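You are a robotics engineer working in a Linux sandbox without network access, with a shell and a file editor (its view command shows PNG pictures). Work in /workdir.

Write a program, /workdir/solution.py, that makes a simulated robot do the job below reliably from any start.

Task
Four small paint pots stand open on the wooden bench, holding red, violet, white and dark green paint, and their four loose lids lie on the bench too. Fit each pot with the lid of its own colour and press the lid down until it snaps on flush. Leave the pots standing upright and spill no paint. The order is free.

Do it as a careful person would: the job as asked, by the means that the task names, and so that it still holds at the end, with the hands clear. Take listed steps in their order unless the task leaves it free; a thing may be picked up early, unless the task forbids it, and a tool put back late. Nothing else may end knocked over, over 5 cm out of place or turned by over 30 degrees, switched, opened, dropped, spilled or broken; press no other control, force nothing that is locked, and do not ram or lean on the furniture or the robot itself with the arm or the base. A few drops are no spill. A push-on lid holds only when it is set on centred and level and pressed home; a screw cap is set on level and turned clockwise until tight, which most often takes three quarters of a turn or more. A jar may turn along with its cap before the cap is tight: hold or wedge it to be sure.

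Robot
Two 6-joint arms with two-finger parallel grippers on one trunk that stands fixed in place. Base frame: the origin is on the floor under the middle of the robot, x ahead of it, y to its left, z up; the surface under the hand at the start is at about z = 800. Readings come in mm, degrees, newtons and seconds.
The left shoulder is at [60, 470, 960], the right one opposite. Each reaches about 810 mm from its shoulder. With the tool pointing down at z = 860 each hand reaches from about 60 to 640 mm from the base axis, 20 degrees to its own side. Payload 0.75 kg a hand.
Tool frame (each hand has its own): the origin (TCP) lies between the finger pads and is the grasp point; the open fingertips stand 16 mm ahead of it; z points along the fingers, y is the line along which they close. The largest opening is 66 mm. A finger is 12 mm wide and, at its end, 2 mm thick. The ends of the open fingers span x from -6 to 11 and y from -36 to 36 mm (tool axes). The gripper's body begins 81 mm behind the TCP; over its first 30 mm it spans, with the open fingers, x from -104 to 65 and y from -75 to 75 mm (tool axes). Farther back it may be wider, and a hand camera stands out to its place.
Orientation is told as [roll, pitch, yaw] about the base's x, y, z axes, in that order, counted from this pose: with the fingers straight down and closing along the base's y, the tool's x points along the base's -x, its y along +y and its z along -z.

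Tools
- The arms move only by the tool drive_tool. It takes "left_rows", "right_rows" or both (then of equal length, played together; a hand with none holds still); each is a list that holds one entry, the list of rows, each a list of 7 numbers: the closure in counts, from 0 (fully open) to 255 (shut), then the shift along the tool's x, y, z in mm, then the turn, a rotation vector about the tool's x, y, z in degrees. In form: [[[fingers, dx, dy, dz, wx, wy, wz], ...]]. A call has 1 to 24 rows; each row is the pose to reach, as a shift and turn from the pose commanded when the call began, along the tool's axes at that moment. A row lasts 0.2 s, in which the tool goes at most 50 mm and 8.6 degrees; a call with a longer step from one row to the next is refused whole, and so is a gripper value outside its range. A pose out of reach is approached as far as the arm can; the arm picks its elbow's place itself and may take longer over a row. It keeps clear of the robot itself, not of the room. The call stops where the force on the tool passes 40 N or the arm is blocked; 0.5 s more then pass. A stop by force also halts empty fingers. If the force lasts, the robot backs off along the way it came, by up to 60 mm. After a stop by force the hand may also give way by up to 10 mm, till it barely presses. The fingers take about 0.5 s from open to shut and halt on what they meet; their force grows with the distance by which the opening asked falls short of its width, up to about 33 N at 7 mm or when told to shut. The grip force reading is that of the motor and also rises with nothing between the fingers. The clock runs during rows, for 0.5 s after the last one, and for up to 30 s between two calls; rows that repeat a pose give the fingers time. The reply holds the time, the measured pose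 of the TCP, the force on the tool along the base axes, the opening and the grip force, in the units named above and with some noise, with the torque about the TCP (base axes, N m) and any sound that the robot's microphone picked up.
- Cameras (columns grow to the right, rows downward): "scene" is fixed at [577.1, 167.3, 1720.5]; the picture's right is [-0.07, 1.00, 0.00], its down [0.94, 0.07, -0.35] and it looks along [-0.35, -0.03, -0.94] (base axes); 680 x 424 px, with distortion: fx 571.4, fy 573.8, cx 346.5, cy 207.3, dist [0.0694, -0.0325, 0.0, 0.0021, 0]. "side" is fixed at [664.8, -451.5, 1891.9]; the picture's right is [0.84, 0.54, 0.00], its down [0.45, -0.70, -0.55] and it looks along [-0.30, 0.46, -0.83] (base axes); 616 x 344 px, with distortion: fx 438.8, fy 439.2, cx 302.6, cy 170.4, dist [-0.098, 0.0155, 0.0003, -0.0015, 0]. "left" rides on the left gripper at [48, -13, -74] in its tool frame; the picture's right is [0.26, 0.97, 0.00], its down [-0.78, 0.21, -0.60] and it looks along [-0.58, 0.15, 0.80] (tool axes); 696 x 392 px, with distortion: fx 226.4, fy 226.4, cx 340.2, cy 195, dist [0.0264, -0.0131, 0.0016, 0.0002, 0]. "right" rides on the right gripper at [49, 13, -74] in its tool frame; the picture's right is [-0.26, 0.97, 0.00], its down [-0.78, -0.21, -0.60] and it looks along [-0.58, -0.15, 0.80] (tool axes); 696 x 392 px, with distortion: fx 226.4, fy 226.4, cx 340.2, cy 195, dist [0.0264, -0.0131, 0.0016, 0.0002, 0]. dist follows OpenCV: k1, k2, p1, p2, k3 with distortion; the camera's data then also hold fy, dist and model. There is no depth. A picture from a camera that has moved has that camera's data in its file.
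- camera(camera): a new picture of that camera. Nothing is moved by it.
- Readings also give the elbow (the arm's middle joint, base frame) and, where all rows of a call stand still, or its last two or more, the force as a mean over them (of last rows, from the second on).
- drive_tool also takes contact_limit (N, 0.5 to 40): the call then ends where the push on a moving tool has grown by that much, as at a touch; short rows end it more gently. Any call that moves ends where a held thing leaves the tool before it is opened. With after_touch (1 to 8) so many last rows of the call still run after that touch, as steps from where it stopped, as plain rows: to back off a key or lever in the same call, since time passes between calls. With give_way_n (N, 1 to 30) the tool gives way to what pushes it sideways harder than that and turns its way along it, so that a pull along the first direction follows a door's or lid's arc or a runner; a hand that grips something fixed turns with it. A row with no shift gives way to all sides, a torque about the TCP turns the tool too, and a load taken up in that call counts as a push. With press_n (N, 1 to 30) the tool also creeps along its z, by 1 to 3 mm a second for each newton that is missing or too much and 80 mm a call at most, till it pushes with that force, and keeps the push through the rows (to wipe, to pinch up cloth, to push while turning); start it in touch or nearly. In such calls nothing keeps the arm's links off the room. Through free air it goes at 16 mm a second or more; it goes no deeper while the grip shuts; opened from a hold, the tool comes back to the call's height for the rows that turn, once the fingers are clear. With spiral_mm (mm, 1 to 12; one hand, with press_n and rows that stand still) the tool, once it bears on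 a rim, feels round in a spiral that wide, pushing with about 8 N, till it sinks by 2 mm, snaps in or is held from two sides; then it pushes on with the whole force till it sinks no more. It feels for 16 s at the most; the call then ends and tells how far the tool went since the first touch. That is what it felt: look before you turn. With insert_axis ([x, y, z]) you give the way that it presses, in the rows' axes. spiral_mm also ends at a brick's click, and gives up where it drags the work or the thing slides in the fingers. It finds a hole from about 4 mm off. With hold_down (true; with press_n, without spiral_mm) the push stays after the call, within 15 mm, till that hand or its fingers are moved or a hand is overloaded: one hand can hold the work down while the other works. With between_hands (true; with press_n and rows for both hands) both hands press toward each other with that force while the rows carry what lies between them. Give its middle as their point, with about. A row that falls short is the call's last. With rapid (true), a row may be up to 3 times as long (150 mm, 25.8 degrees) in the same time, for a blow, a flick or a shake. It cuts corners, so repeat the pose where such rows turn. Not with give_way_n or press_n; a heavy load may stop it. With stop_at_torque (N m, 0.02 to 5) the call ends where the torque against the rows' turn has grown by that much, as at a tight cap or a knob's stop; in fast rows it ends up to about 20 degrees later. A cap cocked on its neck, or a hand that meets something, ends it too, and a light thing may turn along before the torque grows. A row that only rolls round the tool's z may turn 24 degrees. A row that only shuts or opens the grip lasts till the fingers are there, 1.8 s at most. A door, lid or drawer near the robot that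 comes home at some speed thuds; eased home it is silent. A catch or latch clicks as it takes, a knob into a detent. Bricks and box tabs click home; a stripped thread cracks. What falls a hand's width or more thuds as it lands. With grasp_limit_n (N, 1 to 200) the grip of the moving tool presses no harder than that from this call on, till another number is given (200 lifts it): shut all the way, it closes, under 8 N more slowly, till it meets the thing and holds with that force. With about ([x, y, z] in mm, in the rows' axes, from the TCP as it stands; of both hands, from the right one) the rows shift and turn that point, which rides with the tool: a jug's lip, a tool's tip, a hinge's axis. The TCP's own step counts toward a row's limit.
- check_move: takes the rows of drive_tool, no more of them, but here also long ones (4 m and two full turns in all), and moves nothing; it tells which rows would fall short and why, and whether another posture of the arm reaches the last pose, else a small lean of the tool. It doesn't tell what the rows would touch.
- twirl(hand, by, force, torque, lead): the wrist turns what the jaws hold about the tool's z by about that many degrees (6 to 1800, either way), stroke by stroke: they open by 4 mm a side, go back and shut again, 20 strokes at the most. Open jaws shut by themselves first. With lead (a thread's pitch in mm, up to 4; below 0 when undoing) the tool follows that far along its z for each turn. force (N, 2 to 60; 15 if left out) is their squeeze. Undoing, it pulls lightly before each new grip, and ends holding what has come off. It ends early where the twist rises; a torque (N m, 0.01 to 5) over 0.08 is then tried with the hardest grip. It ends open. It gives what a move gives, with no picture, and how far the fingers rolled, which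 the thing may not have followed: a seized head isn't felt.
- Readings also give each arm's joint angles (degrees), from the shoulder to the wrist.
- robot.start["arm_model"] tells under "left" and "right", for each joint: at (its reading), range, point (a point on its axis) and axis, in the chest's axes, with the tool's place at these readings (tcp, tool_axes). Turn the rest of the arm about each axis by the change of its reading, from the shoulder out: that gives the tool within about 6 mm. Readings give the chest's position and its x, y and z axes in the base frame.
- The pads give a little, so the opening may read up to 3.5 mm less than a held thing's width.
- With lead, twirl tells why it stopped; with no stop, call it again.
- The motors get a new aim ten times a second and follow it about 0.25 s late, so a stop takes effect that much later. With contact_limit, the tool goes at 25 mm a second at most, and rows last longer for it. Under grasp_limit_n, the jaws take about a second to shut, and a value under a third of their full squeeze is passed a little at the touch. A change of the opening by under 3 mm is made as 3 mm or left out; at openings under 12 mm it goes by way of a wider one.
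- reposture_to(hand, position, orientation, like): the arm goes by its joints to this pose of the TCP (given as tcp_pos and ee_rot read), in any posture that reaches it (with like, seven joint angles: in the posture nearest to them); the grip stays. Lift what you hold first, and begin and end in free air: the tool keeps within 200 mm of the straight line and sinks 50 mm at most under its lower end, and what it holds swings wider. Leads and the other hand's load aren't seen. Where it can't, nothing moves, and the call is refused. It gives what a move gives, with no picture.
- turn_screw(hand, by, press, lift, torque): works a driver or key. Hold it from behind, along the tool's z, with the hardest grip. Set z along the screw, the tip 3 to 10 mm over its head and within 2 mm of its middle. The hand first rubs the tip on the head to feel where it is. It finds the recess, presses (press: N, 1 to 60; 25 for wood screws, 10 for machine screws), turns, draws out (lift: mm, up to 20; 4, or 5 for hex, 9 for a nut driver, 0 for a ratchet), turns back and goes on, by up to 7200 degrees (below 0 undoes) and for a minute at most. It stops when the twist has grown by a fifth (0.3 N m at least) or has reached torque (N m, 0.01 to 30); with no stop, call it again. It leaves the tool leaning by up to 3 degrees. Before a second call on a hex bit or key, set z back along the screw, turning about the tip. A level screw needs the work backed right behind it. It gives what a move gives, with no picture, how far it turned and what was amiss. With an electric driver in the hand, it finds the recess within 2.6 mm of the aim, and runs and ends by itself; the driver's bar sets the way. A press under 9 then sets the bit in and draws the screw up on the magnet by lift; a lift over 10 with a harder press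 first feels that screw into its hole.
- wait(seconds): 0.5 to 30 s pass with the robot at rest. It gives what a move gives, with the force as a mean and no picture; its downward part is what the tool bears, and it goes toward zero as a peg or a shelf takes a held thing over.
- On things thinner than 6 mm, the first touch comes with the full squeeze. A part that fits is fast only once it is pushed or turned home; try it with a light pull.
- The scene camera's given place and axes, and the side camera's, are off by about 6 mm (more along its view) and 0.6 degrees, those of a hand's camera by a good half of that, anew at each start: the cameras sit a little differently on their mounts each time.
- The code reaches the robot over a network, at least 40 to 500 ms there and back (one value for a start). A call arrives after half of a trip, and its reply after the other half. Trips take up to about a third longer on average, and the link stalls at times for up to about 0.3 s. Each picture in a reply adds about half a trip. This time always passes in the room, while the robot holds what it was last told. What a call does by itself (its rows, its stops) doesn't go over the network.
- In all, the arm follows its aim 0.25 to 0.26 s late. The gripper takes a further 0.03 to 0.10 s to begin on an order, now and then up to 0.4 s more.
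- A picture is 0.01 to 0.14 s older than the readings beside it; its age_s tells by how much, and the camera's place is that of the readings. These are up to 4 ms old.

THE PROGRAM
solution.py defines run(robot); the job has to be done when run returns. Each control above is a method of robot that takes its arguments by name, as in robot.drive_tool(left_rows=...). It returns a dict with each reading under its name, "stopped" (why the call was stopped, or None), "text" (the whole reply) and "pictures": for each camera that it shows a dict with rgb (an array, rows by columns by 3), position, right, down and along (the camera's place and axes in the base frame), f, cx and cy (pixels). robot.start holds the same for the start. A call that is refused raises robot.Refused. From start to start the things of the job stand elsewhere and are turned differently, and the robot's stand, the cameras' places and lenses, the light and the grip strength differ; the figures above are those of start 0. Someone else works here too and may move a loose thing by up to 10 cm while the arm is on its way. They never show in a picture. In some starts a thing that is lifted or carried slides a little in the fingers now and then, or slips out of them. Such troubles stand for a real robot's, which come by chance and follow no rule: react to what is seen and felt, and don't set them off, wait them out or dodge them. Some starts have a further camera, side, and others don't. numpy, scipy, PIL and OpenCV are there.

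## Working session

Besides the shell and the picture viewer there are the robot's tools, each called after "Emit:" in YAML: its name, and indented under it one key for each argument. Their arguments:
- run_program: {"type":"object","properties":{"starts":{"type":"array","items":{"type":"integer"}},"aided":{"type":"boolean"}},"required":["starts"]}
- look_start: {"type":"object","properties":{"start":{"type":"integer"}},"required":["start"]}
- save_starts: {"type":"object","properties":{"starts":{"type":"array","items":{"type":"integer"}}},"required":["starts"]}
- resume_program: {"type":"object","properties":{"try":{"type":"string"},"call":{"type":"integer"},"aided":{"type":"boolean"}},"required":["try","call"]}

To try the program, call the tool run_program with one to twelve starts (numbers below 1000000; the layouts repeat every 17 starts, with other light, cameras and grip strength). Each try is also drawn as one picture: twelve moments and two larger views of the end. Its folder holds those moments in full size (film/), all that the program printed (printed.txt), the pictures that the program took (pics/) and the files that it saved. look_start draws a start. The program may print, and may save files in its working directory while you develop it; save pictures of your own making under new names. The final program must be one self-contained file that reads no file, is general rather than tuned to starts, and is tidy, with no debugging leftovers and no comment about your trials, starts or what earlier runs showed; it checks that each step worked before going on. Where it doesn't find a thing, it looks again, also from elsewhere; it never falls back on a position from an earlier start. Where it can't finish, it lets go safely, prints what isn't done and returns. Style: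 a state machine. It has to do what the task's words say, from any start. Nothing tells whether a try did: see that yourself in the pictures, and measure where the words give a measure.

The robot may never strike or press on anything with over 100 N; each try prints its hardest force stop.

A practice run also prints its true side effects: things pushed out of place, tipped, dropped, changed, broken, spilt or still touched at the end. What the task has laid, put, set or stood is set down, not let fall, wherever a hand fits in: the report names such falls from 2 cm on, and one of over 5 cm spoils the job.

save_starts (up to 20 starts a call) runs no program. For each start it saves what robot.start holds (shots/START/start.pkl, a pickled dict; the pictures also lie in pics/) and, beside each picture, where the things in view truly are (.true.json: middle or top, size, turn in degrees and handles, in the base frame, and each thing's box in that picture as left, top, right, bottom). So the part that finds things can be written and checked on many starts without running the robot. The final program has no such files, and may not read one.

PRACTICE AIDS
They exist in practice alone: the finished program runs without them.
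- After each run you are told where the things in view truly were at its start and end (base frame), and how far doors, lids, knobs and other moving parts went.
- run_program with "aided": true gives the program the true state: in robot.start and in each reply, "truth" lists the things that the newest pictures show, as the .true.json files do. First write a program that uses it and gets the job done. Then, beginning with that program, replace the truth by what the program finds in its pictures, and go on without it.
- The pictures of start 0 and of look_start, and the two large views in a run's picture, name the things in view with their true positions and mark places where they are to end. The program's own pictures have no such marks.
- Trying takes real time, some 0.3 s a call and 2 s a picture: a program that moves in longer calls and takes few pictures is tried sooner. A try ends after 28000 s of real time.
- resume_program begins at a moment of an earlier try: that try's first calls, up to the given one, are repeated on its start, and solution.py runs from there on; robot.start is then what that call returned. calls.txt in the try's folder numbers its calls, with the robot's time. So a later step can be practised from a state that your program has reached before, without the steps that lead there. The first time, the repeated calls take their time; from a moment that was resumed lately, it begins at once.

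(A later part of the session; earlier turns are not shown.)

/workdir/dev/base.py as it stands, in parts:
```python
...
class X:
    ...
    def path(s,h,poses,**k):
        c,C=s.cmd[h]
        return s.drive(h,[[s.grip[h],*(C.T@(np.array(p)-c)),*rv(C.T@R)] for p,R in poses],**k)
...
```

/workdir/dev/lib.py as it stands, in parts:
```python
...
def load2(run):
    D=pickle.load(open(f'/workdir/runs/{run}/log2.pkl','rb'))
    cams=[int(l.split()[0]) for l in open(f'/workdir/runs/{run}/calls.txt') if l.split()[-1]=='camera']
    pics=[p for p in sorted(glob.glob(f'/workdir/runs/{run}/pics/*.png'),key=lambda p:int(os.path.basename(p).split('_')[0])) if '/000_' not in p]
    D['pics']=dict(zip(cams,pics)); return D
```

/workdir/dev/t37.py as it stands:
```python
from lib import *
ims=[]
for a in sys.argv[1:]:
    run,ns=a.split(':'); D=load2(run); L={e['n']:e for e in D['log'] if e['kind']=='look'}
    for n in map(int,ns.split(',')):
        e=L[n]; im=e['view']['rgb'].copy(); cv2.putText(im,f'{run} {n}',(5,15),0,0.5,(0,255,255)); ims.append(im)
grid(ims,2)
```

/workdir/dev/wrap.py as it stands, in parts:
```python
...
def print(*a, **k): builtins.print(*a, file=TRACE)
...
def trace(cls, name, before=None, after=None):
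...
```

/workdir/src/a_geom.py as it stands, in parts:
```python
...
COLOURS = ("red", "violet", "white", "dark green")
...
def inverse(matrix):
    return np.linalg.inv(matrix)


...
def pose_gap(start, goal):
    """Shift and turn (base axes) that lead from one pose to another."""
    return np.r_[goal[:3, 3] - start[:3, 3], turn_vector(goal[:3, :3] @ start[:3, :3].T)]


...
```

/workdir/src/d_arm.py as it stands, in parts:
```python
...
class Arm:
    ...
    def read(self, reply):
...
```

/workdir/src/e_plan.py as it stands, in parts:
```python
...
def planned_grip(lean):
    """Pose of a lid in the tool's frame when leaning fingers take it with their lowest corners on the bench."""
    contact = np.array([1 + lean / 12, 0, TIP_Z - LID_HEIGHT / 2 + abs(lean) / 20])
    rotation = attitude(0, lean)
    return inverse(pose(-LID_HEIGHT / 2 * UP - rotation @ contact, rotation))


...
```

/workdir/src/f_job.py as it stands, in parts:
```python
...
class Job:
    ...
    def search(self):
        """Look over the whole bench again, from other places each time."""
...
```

View /tmp/c.png

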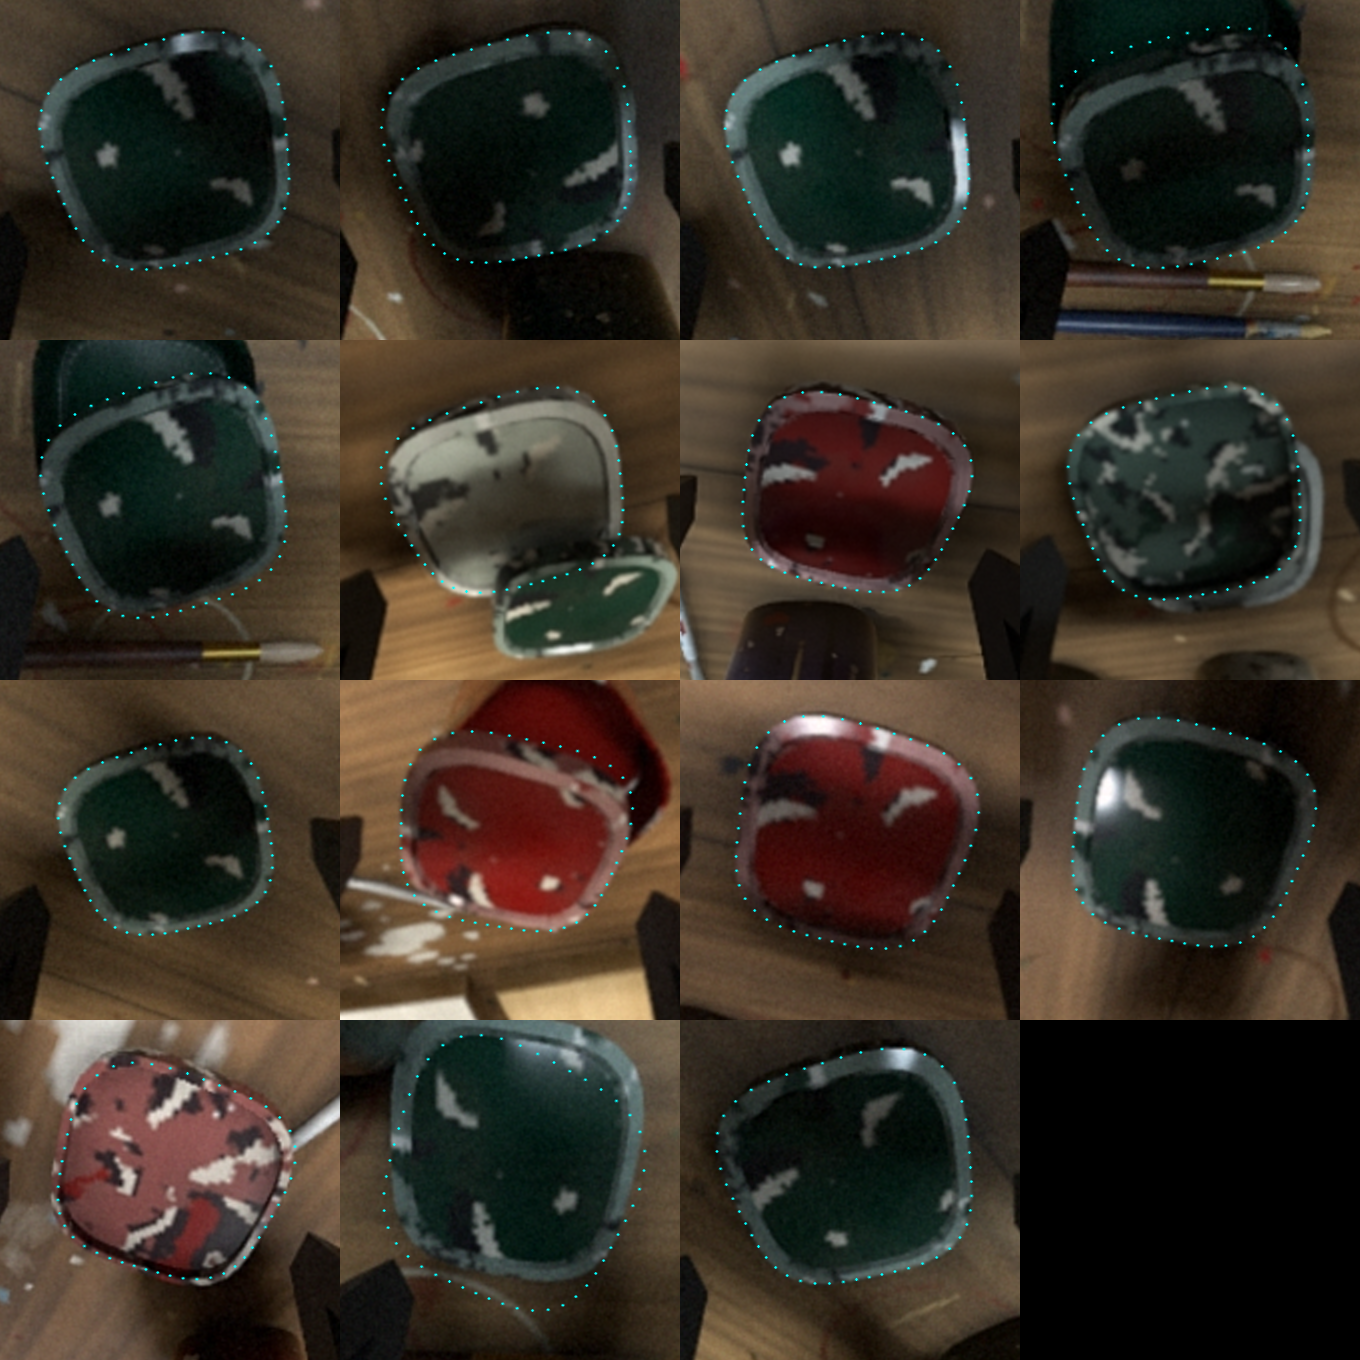

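```bash
cd /workdir; grep -A3 -E "\] put_down" runs/028_start2/trace.txt | grep -E "put_down|bear" | cut -c1-150; sed -n '1084,1100p;1169,1232p' runs/028_start2/trace.txt | cut -c1-220; ls runs/028_start2
```

```text
[361] put_down white right (0, 2.0, '') 
    bear 0 F[-7.3 -8.2  0.3] moved [0.31 1.46 4.58] dq [ 0.06 -0.58  0.02  0.07  0.01 -0.12]
[607] put_down white right (16, 1.2, '') 
    bear 0 F[-0.7 -1.2 -1.7] moved [2.09 1.96 4.18] dq [-0.04 -0.33 -0.32 -0.    0.03  0.04]
[831] put_down white right (8, 1.2, '') 
    bear 0 F[-0.7 -1.7  0. ] moved [0.22 0.61 2.54] dq [ 0.03 -0.32  0.01 -0.    0.04  0.17]
[1063] put_down white right (0, 1.4, '') 
    bear 0 F[2.2 0.  0.1] moved [0.73 0.53 3.61] dq [ 0.09 -0.64  0.34 -0.3  -0.42  0.19]
[1299] put_down white right (16, 1.7, '') 
    bear 0 F[ 7.1  6.4 -0.7] moved [2.16 1.28 2.37] dq [-0.05 -0.16 -0.2  -0.18 -0.19  0.01]
[1533] put_down white right (8, 1.7, '') 
    bear 0 F[-4.4 -4.7  0.2] moved [-0.53 -0.95  3.24] dq [-0.03 -0.6   0.34  0.02  0.09  0.13]
[1773] put_down white right (24, 1.7, '') 
    bear 0 F[-5.5 -4.9 -0.7] moved [1.16 0.33 3.26] dq [-0.03 -0.5   0.2  -0.29 -0.33  0.24]
[1891] put_down violet left (0, 0.8, '') 
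    bear 0 F[ 7.6 -6.   1.5] moved [ 1.2  -0.69  2.49] dq [ 0.01 -0.11 -0.33 -0.08  0.25  0.23]
[2053] put_down dark green right (-12, 6.4, '') 
    bear 0 F[-8.9 -2.8 -0.2] moved [1.02 0.12 3.05] dq [-0.01 -0.44 -0.05 -0.04  0.12  0.08]
[2028] choose red right (0, 0.4, '') 
[2028] find_pot dark green right (-12, 6.4, '') 
    measure [ 421.16 -256.76  859.39] gap [ 0.16  1.24 -0.21  0.    0.   -3.48]
[2037] find_lid dark green right (-12, 6.4, '') 
   STALE by [16.84  7.69  0.    0.    0.   22.13]
[2043] grasp dark green right (-12, 6.4, '') c1.8 q[30. 47. 65.  4. 80. 19.]
    look 2047  w65.9 [] 
    recognise [0.16, 0.15, 0.13, 0.19] None
    measure [ 468.07 -216.73  806.71] gap [-10.78  -8.41  -0.29  -0.     0.02 -39.43]
      share 0.49
    bear 0 F[-13.   -6.2   1.9] moved [1.46 0.69 4.86] dq [-0.01 -0.34 -0.41 -0.02  0.48 -0.01]
    look 2052 lid-goal [ -8.94  -5.17  -0.19  -0.52   0.78 -40.55] grip [-0.7  1.9 -0.5 -0.6  0.6 -1.1] w55.2 [0.67, 0.73] 
[2053] put_down dark green right (-12, 6.4, '') 
     bare (array([ 410., -350.]), np.float64(5.1)) right 8
    bear 0 F[-8.9 -2.8 -0.2] moved [1.02 0.12 3.05] dq [-0.01 -0.44 -0.05 -0.04  0.12  0.08]
[2059] choose dark green right (-12, 6.4, '') 
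[2059] find_pot dark green right (8, 0.4, '') 
[2200] choose red left (8, 0.8, '') 
[2201] find_pot white right (0, 2.4, '') 
    measure [436.22 -95.05 860.19] gap [ 0.22 -0.05  0.59  0.   -0.   -3.63]
[2211] find_lid white right (0, 2.4, '') 
[2217] grasp white right (0, 2.4, '') c1.2 q[ 51.  29.  97.   1.  54. 100.]
    look 2222  w65.9 [] 
    recognise [0.17, 0.19, 0.2, 0.59] [ 2.93  4.72 -0.02 -0.69  0.43  0.05]
    measure [ 335.92 -125.7   806.18] gap [ 0.92  0.3  -0.82 -0.    0.01  0.11]
      share 0.89
    bear 0 F[-9.7 -9.3  2.3] moved [ 0.41 -0.1   4.64] dq [-0.08 -0.65  0.09  0.09  0.25 -0.03]
    look 2227 lid-goal [ 2.49  1.51 -1.17 -0.22 -0.41  0.11] grip [-0.   0.6 -0.9  0.2 -0.4  0.1] w52.7 [0.9, 0.9] 
[2228] bring white right (0, 2.4, '') 
    look 2232 lid-goal [-5.94 20.2  21.71 -1.18 -1.48  2.86] grip [-0.9  0.7 -6.2 -0.8  0.9  3.1] w52.5 [0.12, 0.8] 
    measure [436.11 -95.2  860.26] gap [-0.1  -0.15  0.07 -0.   -0.    0.28]
   STALE by [-22.53 -20.32   0.    -0.    -0.    14.39]
[2232] set_on white right (0, 2.4, '') c0.0 q[ 45.  41.  63.  -0.  76. -60.]
    look 2238 lid-goal [ 0.16  0.31  9.24  1.54 -1.18  0.25] grip [-0.7  0.7 -6.6 -0.4  0.1  3.4] w52.5 [0.75, 0.75] T [-23. -20.] z 870.0 tilt 178 dyaw 14.0 pot [438.0, -95.0, 830.0] 0
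    look 2244 lid-goal [ 1.25  1.01 10.09  1.62 -1.4   0.27] grip [-0.7  0.7 -6.6 -0.5  0.2  3.4] w52.5 [0.75, 0.75] T [-22. -19.] z 871.0 tilt 178 dyaw 14.0 pot [438.0, -95.0, 830.0] 0
    line_up 10 calls [ 0.43  0.2   0.    1.1  -0.87  0.27] gap 6.5
    bear 0 F[-4.6 -5.  -1.4] moved [0.01 0.58 4.4 ] dq [ 0.02 -0.38 -0.22  0.06  0.36  0.02]
    look 2247 lid-goal [ 0.45  0.2   2.87  2.08 -2.27  0.23] grip [-0.6  0.7 -6.3 -0.4 -1.7  3.4] w52.5 [0.75, 0.75] T [-23. -20.] z 863.0 tilt 177 dyaw 14.0 pot [438.0, -95.0, 830.0] 0
[2247] press white right (0, 2.4, '') 
    bear 8 F[-1.8 -1.9  7.3] moved [-0.7 -0.8 -0.5] dq [-0.01  0.04  0.03 -0.    0.25 -0.  ]
    look 2250 lid-goal [-0.1  -0.27  2.71  2.8  -3.91  0.17] grip [-0.5  0.6 -6.  -0.6 -3.8  3.4] w52.5 [0.73, 0.73] T [-22. -21.] z 863.0 tilt 175 dyaw 14.0 pot [437.0, -95.0, 830.0] 1
    bear 14 F[-4.8 -4.2  7.6] moved [-1.2  -0.8  -3.61] dq [ 0.03  0.18  0.4   0.   -0.27 -0.07]
    look 2253 lid-goal [  0.08   0.04   1.15  10.   -15.67  -0.05] grip [  0.3   0.7  -4.5  -0.7 -17.7   3.2] w52.5 [0.42, 0.61] T [-23. -20.] z 861.0 tilt 158 dyaw 14.0 pot [438.0, -95.0, 830.0] 0
[2254] bring white right (0, 2.4, '') 
    look 2258 lid-goal [-12.58  18.93  27.23   2.21   0.34   0.33] grip [  0.5   0.6  -4.8  -1.9 -19.7   3.1] w52.5 [0.75, 0.75] 
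    measure None
[2258] find_pot white right (0, 2.4, '') 
      STOP 2262 stopped in row 7 (right hand): the held thing left the tool; the commanded pose is now the measured one
       heard: thud
find_pot: the lid has slipped out of the fingers
[2262] recover white right (0, 2.4, '') 
[2263] choose white right (0, 2.4, '') 
[2263] search white right (0, 2.4, '') 
     seen lid10/vio[454, 73]0.83 lid10/red[469, 327]0.74 lid10/dar[412, -253]0.81 pot3/whi[436, -95]0.81 lid10/vio[452, 76]0.59 lid3/whi[462, -150]0.76
     pots {'red': [469, 327], 'whi': [436, -95], 'dar': [412, -253], 'vio': [454, 73]} lids {'whi': [462, -150, 807]}
[2306] choose white left (0, 2.4, '') 
[2307] find_pot white right (-12, 8.1, '') 
    measure [436.24 -95.44 859.94] gap [ 0.24 -0.44  0.34  0.   -0.   -3.02]
[2316] find_lid white right (-12, 8.1, '') 
[2323] grasp white right (-12, 8.1, '') c4.9 q[ 35.  36.  85.  10.  50. 138.]
    look 2327  w65.9 [] 
    recognise [0.19, 0.17, 0.17, 0.19] None
    measure [ 462.63 -150.07  806.94] gap [-0.37 -0.07 -0.06  0.05 -0.   -0.99]
      share 0.98
    bear 0 F[-9.1 -6.1  3.2] moved [-0.41 -0.67  4.35] dq [-0.02 -0.64  0.25 -0.08  0.24  0.61]
    look 2332 lid-goal [ 0.8   0.73 -0.49 -0.69  0.61 -0.92] grip [-0.6  0.5 -0.4 -0.4 -0.8  0.1] w52.7 [0.69, 0.69] 
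[2333] bring white right (-12, 8.1, '') 
    look 2337 lid-goal [-7.72 23.74 19.13 -0.33  1.18  2.48] grip [-1.8  0.6 -4.4  0.5 -1.3  2.6] w52.3 [0.13, 0.4] 
    measure [436.21 -95.43 860.06] gap [-0.03  0.01  0.12 -0.   -0.   -0.56]
[2337] set_on white right (-12, 8.1, '') c0.5 q[ 49.  47.  53. -10.  87. -56.]
    look 2345 lid-goal [ 0.93  0.18 11.27 -0.62 -0.96  0.29] grip [-1.9  0.5 -3.8  0.9  0.1  2.9] w52.3 [0.44, 0.44] T [1. 0.] z 871.0 tilt 3 dyaw 1.0 pot [438.0, -94.0, 830.0] 0
    look 2348 lid-goal [ 0.73  0.65 10.63 -0.47 -0.32  0.38] grip [-1.9  0.5 -3.7  1.3  0.3  3. ] w52.3 [0.43, 0.43] T [1. 0.] z 871.0 tilt 2 dyaw 1.0 pot [438.0, -94.0, 830.0] 0
    line_up 8 calls [-0.04 -0.24  0.   -1.04  0.17  0.39] gap 7.0
    bear 0 F[10.3 11.2  4.3] moved [0.63 0.33 2.98] dq [-0.01 -0.19 -0.24 -0.04  0.18 -0.05]
    look 2351 lid-goal [-0.06 -1.06  1.14  1.44  1.88  0.56] grip [-2.   0.5 -3.5  1.9 -2.9  3.1] w52.5 [0.42, 0.43] T [0. 0.] z 861.0 tilt 1 dyaw 1.0 pot [438.0, -95.0, 830.0] 0
[2351] press white right (-12, 8.1, '') 
       heard: snap
    bear 8 F[ 3.6  3.8 10.4] moved [-0.19 -0.09 -1.2 ] dq [ 0.03 -0.1   0.41 -0.07 -0.4  -0.  ]
[2353] release white right (-12, 8.1, '') 
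[2355] check white right (-12, 8.1, '') 
    look 2357  w65.9 [] T [0. 0.] z 860.0 tilt 0 dyaw 1.0 pot [438.0, -95.0, 830.0] 0
calls.txt
film
film.png
log2.pkl
pics
printed.txt
solution.py
trace.txt
```

```bash
cd /workdir; sed -n '993,1024p' runs/028_start2/trace.txt | cut -c1-220; grep -n "thud" runs/028_start*/trace.txt runs/027*/trace.txt | cut -c1-100; cd dev; python3 - <<'E'
from lib import *
D=load2('028_start2')
last={}
for e in D['log']:
    if e['kind']=='look':
        for c in COLOURS:
            t=e['truth'].get(c+' pot lid')
            if t:
                k=(t['centre'],t.get('tilt'))
                if c in last and e['grip0'] is None and (np.linalg.norm(np.subtract(k[0],last[c][0]))>6): print(e['n'],e['state'],c,last[c],'->',k)
                if e['grip0'] is None: last[c]=k
E
```

```text
[1778] choose white right (24, 1.7, '') 
[1778] find_pot dark green right (0, 1.1, '') 
    measure [ 420.95 -256.99  859.6 ] gap [-0.05  0.01 -0.   -0.   -0.   -3.25]
[1787] find_lid dark green right (0, 1.1, '') 
[1793] grasp dark green right (0, 1.1, '') c1.0 q[55. 49. 60.  0. 71. 59.]
    look 1797  w65.7 [] 
    measure [368.95 -20.46 807.06] gap [-0.05 -0.46  0.06  0.   -0.06 -0.1 ]
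      share 0.91
    bear 0 F[-13.4 -19.5  -0.2] moved [0.66 0.16 4.59] dq [ 0.05 -0.43 -0.09 -0.29  0.31  0.08]
    look 1802 lid-goal [ 0.14  0.9  -0.35 -0.06 -0.6  -0.1 ] grip [-0.6  0.5 -0.3  0.1 -0.3 -0.1] w52.7 [0.56, 0.56] 
   STALE by [-12.72  61.89   0.     0.    -0.   -14.95]
[1803] bring dark green right (0, 1.1, '') 
    look 1806 lid-goal [ 6.68 19.82 23.51  1.45 -0.67 -1.64] grip [-0.3  0.4 -5.5 -0.2 -2.  -1.6] w52.3 [0.29, 0.55] 
    measure None
[1806] find_pot dark green right (0, 1.1, '') 
      STOP 1810 stopped in row 15 (right hand): the held thing left the tool; the commanded pose is now the measured one
find_pot: the lid has slipped out of the fingers
[1810] recover dark green right (0, 1.1, '') 
[1811] choose dark green right (0, 1.1, '') 
[1811] search dark green right (0, 1.1, '') 
     seen pot3/vio[452, 74]0.85 pot3/red[470, 328]0.71 lid3/vio[371, 218]0.81 lid3/red[370, 98]0.68 lid3/whi[334, -126]0.65 pot3/whi[436, -95]0.85 pot3/dar[420, -257]0.77 lid3/whi[335, -126]0.82 pot3/vio[453, 78]0.48 lid
     pots {'red': [470, 328], 'vio': [452, 74], 'whi': [436, -95], 'dar': [420, -257]} lids {'red': [370, 98, 807], 'vio': [371, 218, 807], 'whi': [335, -126, 807], 'dar': [461, -216, 807]}
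[1854] choose dark green left (0, 1.1, '') 
[1854] find_pot violet left (0, 0.8, '') 
    measure [453.09  73.48 859.75] gap [ 0.09 -0.52  0.15 -0.    0.   -0.96]
[1863] find_lid violet left (0, 0.8, '') 
[1869] grasp violet left (0, 0.8, '') c0.4 q[ 39.  24. 107.  -2.  50. -50.]
    look 1873  w65.9 [] 
    measure [371.98 217.46 807.03] gap [-0.02  0.46  0.03 -0.    0.03 -0.7 ]
      share 0.93
    bear 0 F[-9.   7.2  2.9] moved [ 0.52 -0.22  4.11] dq [-0.07 -0.52 -0.12  0.12  0.46 -0.28]
    look 1878 lid-goal [ 1.98 -0.18 -0.06 -0.06  0.79 -0.8 ] grip [-0.4  0.7  0.1 -0.5 -0.1  0.1] w52.7 [0.69, 0.68] 
runs/028_start2/trace.txt:1200:       heard: thud
93 search white ([370.0, -140.0, 804.0], 0) -> ([509.0, -141.0, 804.0], 180)
152 find_pot white ([509.0, -141.0, 804.0], 180) -> ([494.0, -153.0, 804.0], 180)
369 find_pot white ([494.0, -153.0, 804.0], 180) -> ([361.0, -124.0, 804.0], 180)
1781 find_pot white ([361.0, -126.0, 804.0], 180) -> ([337.0, -125.0, 804.0], 180)
1814 search dark green ([370.0, -20.0, 804.0], 0) -> ([463.0, -215.0, 804.0], 0)
1899 search violet ([370.0, 220.0, 804.0], 0) -> ([461.0, 178.0, 804.0], 0)
1976 check violet ([461.0, 178.0, 804.0], 0) -> ([453.0, 77.0, 860.0], 0)
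2062 find_pot dark green ([463.0, -215.0, 804.0], 0) -> ([407.0, -346.0, 804.0], 0)
2125 check dark green ([407.0, -346.0, 804.0], 0) -> ([414.0, -253.0, 860.0], 0)
2200 check red ([370.0, 100.0, 804.0], 0) -> ([466.0, 331.0, 860.0], 0)
2266 search white ([337.0, -125.0, 804.0], 180) -> ([464.0, -149.0, 804.0], 0)
2357 check white ([464.0, -149.0, 804.0], 0) -> ([438.0, -95.0, 860.0], 0)
```

```bash
cd /workdir/dev; cat > t54.py <<'E'
from lib import *
import re
for f in sorted(glob.glob('/workdir/runs/0[12]*/log2.pkl')):
    run=f.split('/')[-2]
    D=load2(run)
    tr=f'/workdir/runs/{run}/trace.txt'
    txt=open(tr if os.path.exists(tr) else f'/workdir/runs/{run}/printed.txt').read()
    drops=[int(m) for m in re.findall(r'STOP (\d+) .*held thing left',txt)]
    ev=[(n,'DROP') for n in drops]
    for e in D['log']:
        if e['kind']=='look' and e['grip'] is not None and e['grip0'] is not None and e['state'] not in('grasp','turn_over'):
            d=pose_gap(np.eye(4),inverse(e['grip0'])@e['grip'])
            if (np.linalg.norm(d[:3])>2.0 or abs(d[5])>2) and e['state']!='press':
                t=pose_gap(np.eye(4),inverse(planned_grip(e['lean']))@e['grip'])
                ev.append((e['n'],f"{e['state']} {e['colour'][:3]} lean{e['lean']} d{d.round(0).astype(int)} z{t[2]:.1f} w{e['opening']}"))
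    if ev: print(run,' | '.join(f'{n} {s}' for n,s in sorted(ev)))
E
python3 t54.py
```

```text
Traceback (most recent call last):
  File "/workdir/dev/t54.py", line 14, in <module>
    t=pose_gap(np.eye(4),inverse(planned_grip(e['lean']))@e['grip'])
                                              ~^^^^^^^^
KeyError: 'lean'
```

```bash
cd /workdir/dev; sed -i "s/planned_grip(e\['lean'\])/planned_grip(e.get('lean') or 0)/; s/lean{e\['lean'\]}/lean{e.get('lean')}/" t54.py; python3 t54.py
```

```text
018_start0 145 tour red leanNone d[-1  0 -2  0  0 -3] z-1.2 w52.6 | 149 tour red leanNone d[ 0  0 -2 -1  8  0] z-5.2 w52.2 | 208 tour vio leanNone d[-1  0  2  0 -5 -2] z2.2 w52.6 | 210 tour vio leanNone d[  1   0  -4   1 -14   1] z-2.0 w52.6 | 215 set_on vio leanNone d[ 0  1  2 -2 23 -2] z0.5 w52.6 | 263 tour dar leanNone d[  2   0  -5  -1 -10  -1] z-7.1 w52.6 | 265 tour dar leanNone d[ 1 -2 -4  1 -6 -1] z-10.7 w52.6 | 267 tour dar leanNone d[-1  2  9  0 13  2] z-1.9 w52.6 | 331 tour vio leanNone d[ 0  0  3  0 -6  0] z3.0 w52.6 | 333 tour vio leanNone d[  1   0  -5   0 -13   1] z-1.5 w52.6 | 356 tour vio leanNone d[  1   0  -3   1 -27   0] z-2.3 w52.6 | 361 set_on vio leanNone d[ 1  0  4 -1 29 -1] z0.5 w52.6
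019_start0 152 set_on vio leanNone d[ 0  0 -3  0 -1 -2] z-3.3 w52.6 | 163 DROP | 183 DROP
019_start2 229 tour whi leanNone d[ 0  0 -5  0  0  1] z-4.7 w52.3 | 248 DROP | 272 DROP | 350 DROP | 369 tour dar leanNone d[ 0  0 -3  0  0  2] z-4.3 w52.3 | 370 DROP | 473 set_on dar leanNone d[ 1  0  0  0 -7 -2] z-0.4 w52.5
019_start4 60 DROP | 89 set_on red leanNone d[0 0 0 0 0 2] z-0.7 w52.8 | 154 tour vio leanNone d[ 0  0  0  1 -1 -2] z-1.5 w52.7 | 156 tour vio leanNone d[ 0  0  1 -1  1  3] z-0.8 w52.7 | 221 tour whi leanNone d[ 1 -1 -1 -1  1 -3] z-5.1 w52.6
019_start7 89 tour red leanNone d[ 0  0  0  0 -1 -2] z-0.2 w52.6 | 91 tour red leanNone d[-1  0 -1  0 -1  3] z-0.8 w52.6 | 119 DROP | 208 tour vio leanNone d[-1  0 -4 -1 -1  3] z-5.3 w52.2 | 209 DROP | 279 tour whi leanNone d[ 0  0  0 -1  0 -2] z-4.1 w52.6 | 281 tour whi leanNone d[-1  0  0  0  1  3] z-3.8 w52.6 | 435 set_on whi leanNone d[0 1 1 1 1 3] z-3.2 w52.6
020_start2 177 bring red lean0 d[ 0  0 -5  0  0  2] z-4.8 w52.3
022_start0 337 bring red lean8 d[-3  0  3  0  1  1] z-3.5 w52.6
022_start2 213 set_on dar lean0 d[ 0  0 -4  0  0 -2] z-4.2 w52.3 | 215 DROP
023_start12 89 DROP | 208 set_on whi lean16 d[-2  1  0 -2 11  0] z-2.2 w52.7
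023_start6 243 DROP
023_start8 89 DROP | 255 bring vio lean8 d[ 1  0 -6  0 -5  2] z-7.6 w52.2 | 260 set_on vio lean8 d[-1  0  2  0  6  0] z-5.4 w52.2 | 301 DROP
024_start12 91 bring whi lean16 d[-10   3  -7   0  16  -1] z-7.3 w52.7 | 95 set_on whi lean16 d[ -2  -3  -6   0 -38   0] z-12.6 w52.7 | 99 set_on whi lean16 d[-2  2  5  0 -4  0] z-8.2 w52.7 | 103 set_on whi lean16 d[-1 -3 -6  1 -1  0] z-13.6 w52.7 | 108 set_on whi lean16 d[0 2 6 0 0 0] z-8.2 w52.7 | 112 set_on whi lean16 d[ 0 -4  4  1 27  0] z-4.5 w52.7 | 116 set_on whi lean16 d[  3   3  -6   0 -25   1] z-10.5 w52.7 | 121 bring whi lean16 d[19 -1  6  0  6  0] z2.8 w52.7 | 128 set_on whi lean16 d[-1  1 -3 -1 -3  2] z-0.2 w52.7
024_start14 194 bring vio lean0 d[-1  0 -2  0  2  3] z-2.1 w52.7
024_start8 198 bring vio lean0 d[-2  0  0  0  0 -3] z-0.4 w52.6
025_start50 92 bring vio lean0 d[ 0  0 -3  0  0 -2] z-1.7 w52.6 | 300 DROP
025_start51 138 bring red lean0 d[-1  0 -2  0  1  3] z-1.6 w52.6 | 288 set_on whi lean24 d[ 1  0 -3  0 -4  1] z-5.8 w52.4
025_start53 145 bring whi lean8 d[ 0  0 -3  0 -1  2] z-3.6 w52.5
025_start59 91 bring dar lean0 d[-1  0 -4  0  1  2] z-3.2 w52.2 | 190 bring vio lean0 d[ 0  0 -2  1 -1  2] z-1.9 w52.6
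025_start61 93 DROP | 160 set_on red lean8 d[ 1  0 -2  0 -3  0] z-0.5 w52.6 | 267 bring dar lean16 d[-1  0 -2  0 -4  2] z-3.2 w52.6
026_start63 142 bring whi lean16 d[-12   4  -3   0  24   0] z-5.9 w52.6
026_start74 151 set_on whi lean24 d[ 1  0 -3  0 -3 -1] z-3.3 w52.5
027_start100 144 bring red lean0 d[ 0  0 -5  0 -3  1] z-4.7 w52.6
027_start102 146 bring vio lean0 d[-1  0 -3  1  2 -1] z-4.5 w52.4 | 202 bring red lean0 d[ 0  0 -3  0 -6  1] z-4.4 w52.8 | 204 DROP
027_start104 242 DROP | 307 set_on dar lean8 d[ 0  0 -4 -1 -3 -1] z-2.1 w52.8
028_start2 89 DROP | 277 set_on whi lean0 d[-1  0  0  0  3  2] z-0.4 w52.7 | 1216 set_on whi lean16 d[ 0  0 -2  0  0  0] z-4.3 w52.5 | 1806 bring dar lean0 d[ 0  0 -5  0 -2 -2] z-5.5 w52.3 | 1810 DROP | 2104 bring dar lean8 d[ 0  0 -6  0  4  2] z-5.4 w52.3 | 2232 bring whi lean0 d[-1  0 -5 -1  1  3] z-6.2 w52.5 | 2262 DROP | 2337 bring whi lean-12 d[-1  0 -4  1  0  3] z-4.4 w52.3
028_start4 348 find_pot vio lean0 d[-2  0 -3  0 -2 -3] z-3.4 w52.7 | 357 DROP | 466 bring whi lean36 d[-13   0  13   0  19   0] z10.6 w52.6 | 469 find_pot whi lean36 d[  4   0  -5  -1 -13   0] z4.7 w52.6 | 472 find_pot whi lean36 d[ 4  0 -2  0 -1  1] z2.9 w52.6 | 480 set_on whi lean36 d[-12   0   6  -1   0  -1] z8.1 w52.6 | 486 set_on whi lean36 d[ 3  0  2 -1  0  0] z10.4 w51.4 | 492 set_on whi lean36 d[15  1 -7 -1  3  0] z4.2 w51.1 | 497 bring whi lean36 d[-16  -1   6  -2   0   0] z10.6 w51.1 | 521 DROP
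028_start5 113 find_pot whi lean0 d[ 0  0 -3  0  0  2] z-3.8 w52.5 | 226 find_pot red lean0 d[ 0  0 -5  0  0  1] z-5.8 w52.3 | 346 DROP | 472 bring vio lean16 d[-1  0 -1  0 -3 -2] z-2.3 w52.5 | 497 find_pot vio lean16 d[ 2  0 -3 -2 -4  0] z-4.3 w52.5 | 498 DROP
028_start6 329 find_pot whi lean24 d[ 17   1   5   0 -25   0] z3.9 w52.9 | 332 find_pot whi lean24 d[-17  -1   1   0  24   0] z-3.3 w52.9
028_start7 92 bring red lean0 d[-1  0 -2  0  1  3] z-2.8 w52.6 | 320 bring whi lean16 d[ 0  0 -3  0 -3 -3] z-3.7 w52.6 | 350 DROP
```

```bash
cd /workdir/dev; grep -h -A2 "\] bring" ../runs/02[4-7]*/trace.txt | grep measure | python3 -c "
import sys,re,numpy as np
g=[];none=0
for l in sys.stdin:
    m=re.search(r'gap \[(.*)\]',l)
    if m: g.append([float(x) for x in m.group(1).split()])
    else: none+=1
g=np.array(g); print(len(g),none,np.percentile(np.hypot(g[:,0],g[:,1]),[50,75,90,95,99,100]),np.percentile(abs(g[:,5]),[50,90,99,100]))"
python3 - <<'E'
from lib import *
D=load2('028_start4')
L=[e for e in D['log'] if e['kind']=='look' and e['n']>522]
t=L[-1]['truth']
for k in t:
    if 'pot' in k or 'brush' in k: print(k,t[k]['centre'],t[k].get('yaw'),t[k].get('tilt'))
print([(e['n'],e['hand']) for e in L[:12]])
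E
python3 t37.py 028_start4:531,534
```

```text
114 1 [0.25664341 0.34361409 0.49100425 0.52155516 0.88694867 1.38841636] [0.27   0.891  2.8457 8.63  ]
red paint pot [375.0, 308.0, 830.0] 64.0 0
violet paint pot [481.0, 185.0, 830.0] 45.0 0
white paint pot [442.0, 62.0, 830.0] 123.0 0
dark green paint pot [422.0, -260.0, 830.0] 4.0 0
violet pot lid [481.0, 185.0, 860.0] 135.0 0
fine brush [470.0, 240.0, 803.0] -147.0 30
red pot lid [375.0, 308.0, 860.0] -116.0 0
dark green pot lid [422.0, -260.0, 860.0] -176.0 0
white pot lid [494.0, 127.0, 804.0] -141.0 0
brush drawer [469.0, 462.0, 670.0] None None
varnish brush [547.0, -273.0, 806.0] 90.0 1
bole brush [575.0, -270.0, 805.0] 90.0 1
flat gesso brush [625.0, -270.0, 808.0] 90.0 0
[(525, 'left'), (528, 'left'), (531, 'left'), (534, 'left'), (537, 'left'), (541, 'right'), (544, 'right'), (547, 'right'), (550, 'right'), (553, 'right'), (556, 'right'), (559, 'right')]
```

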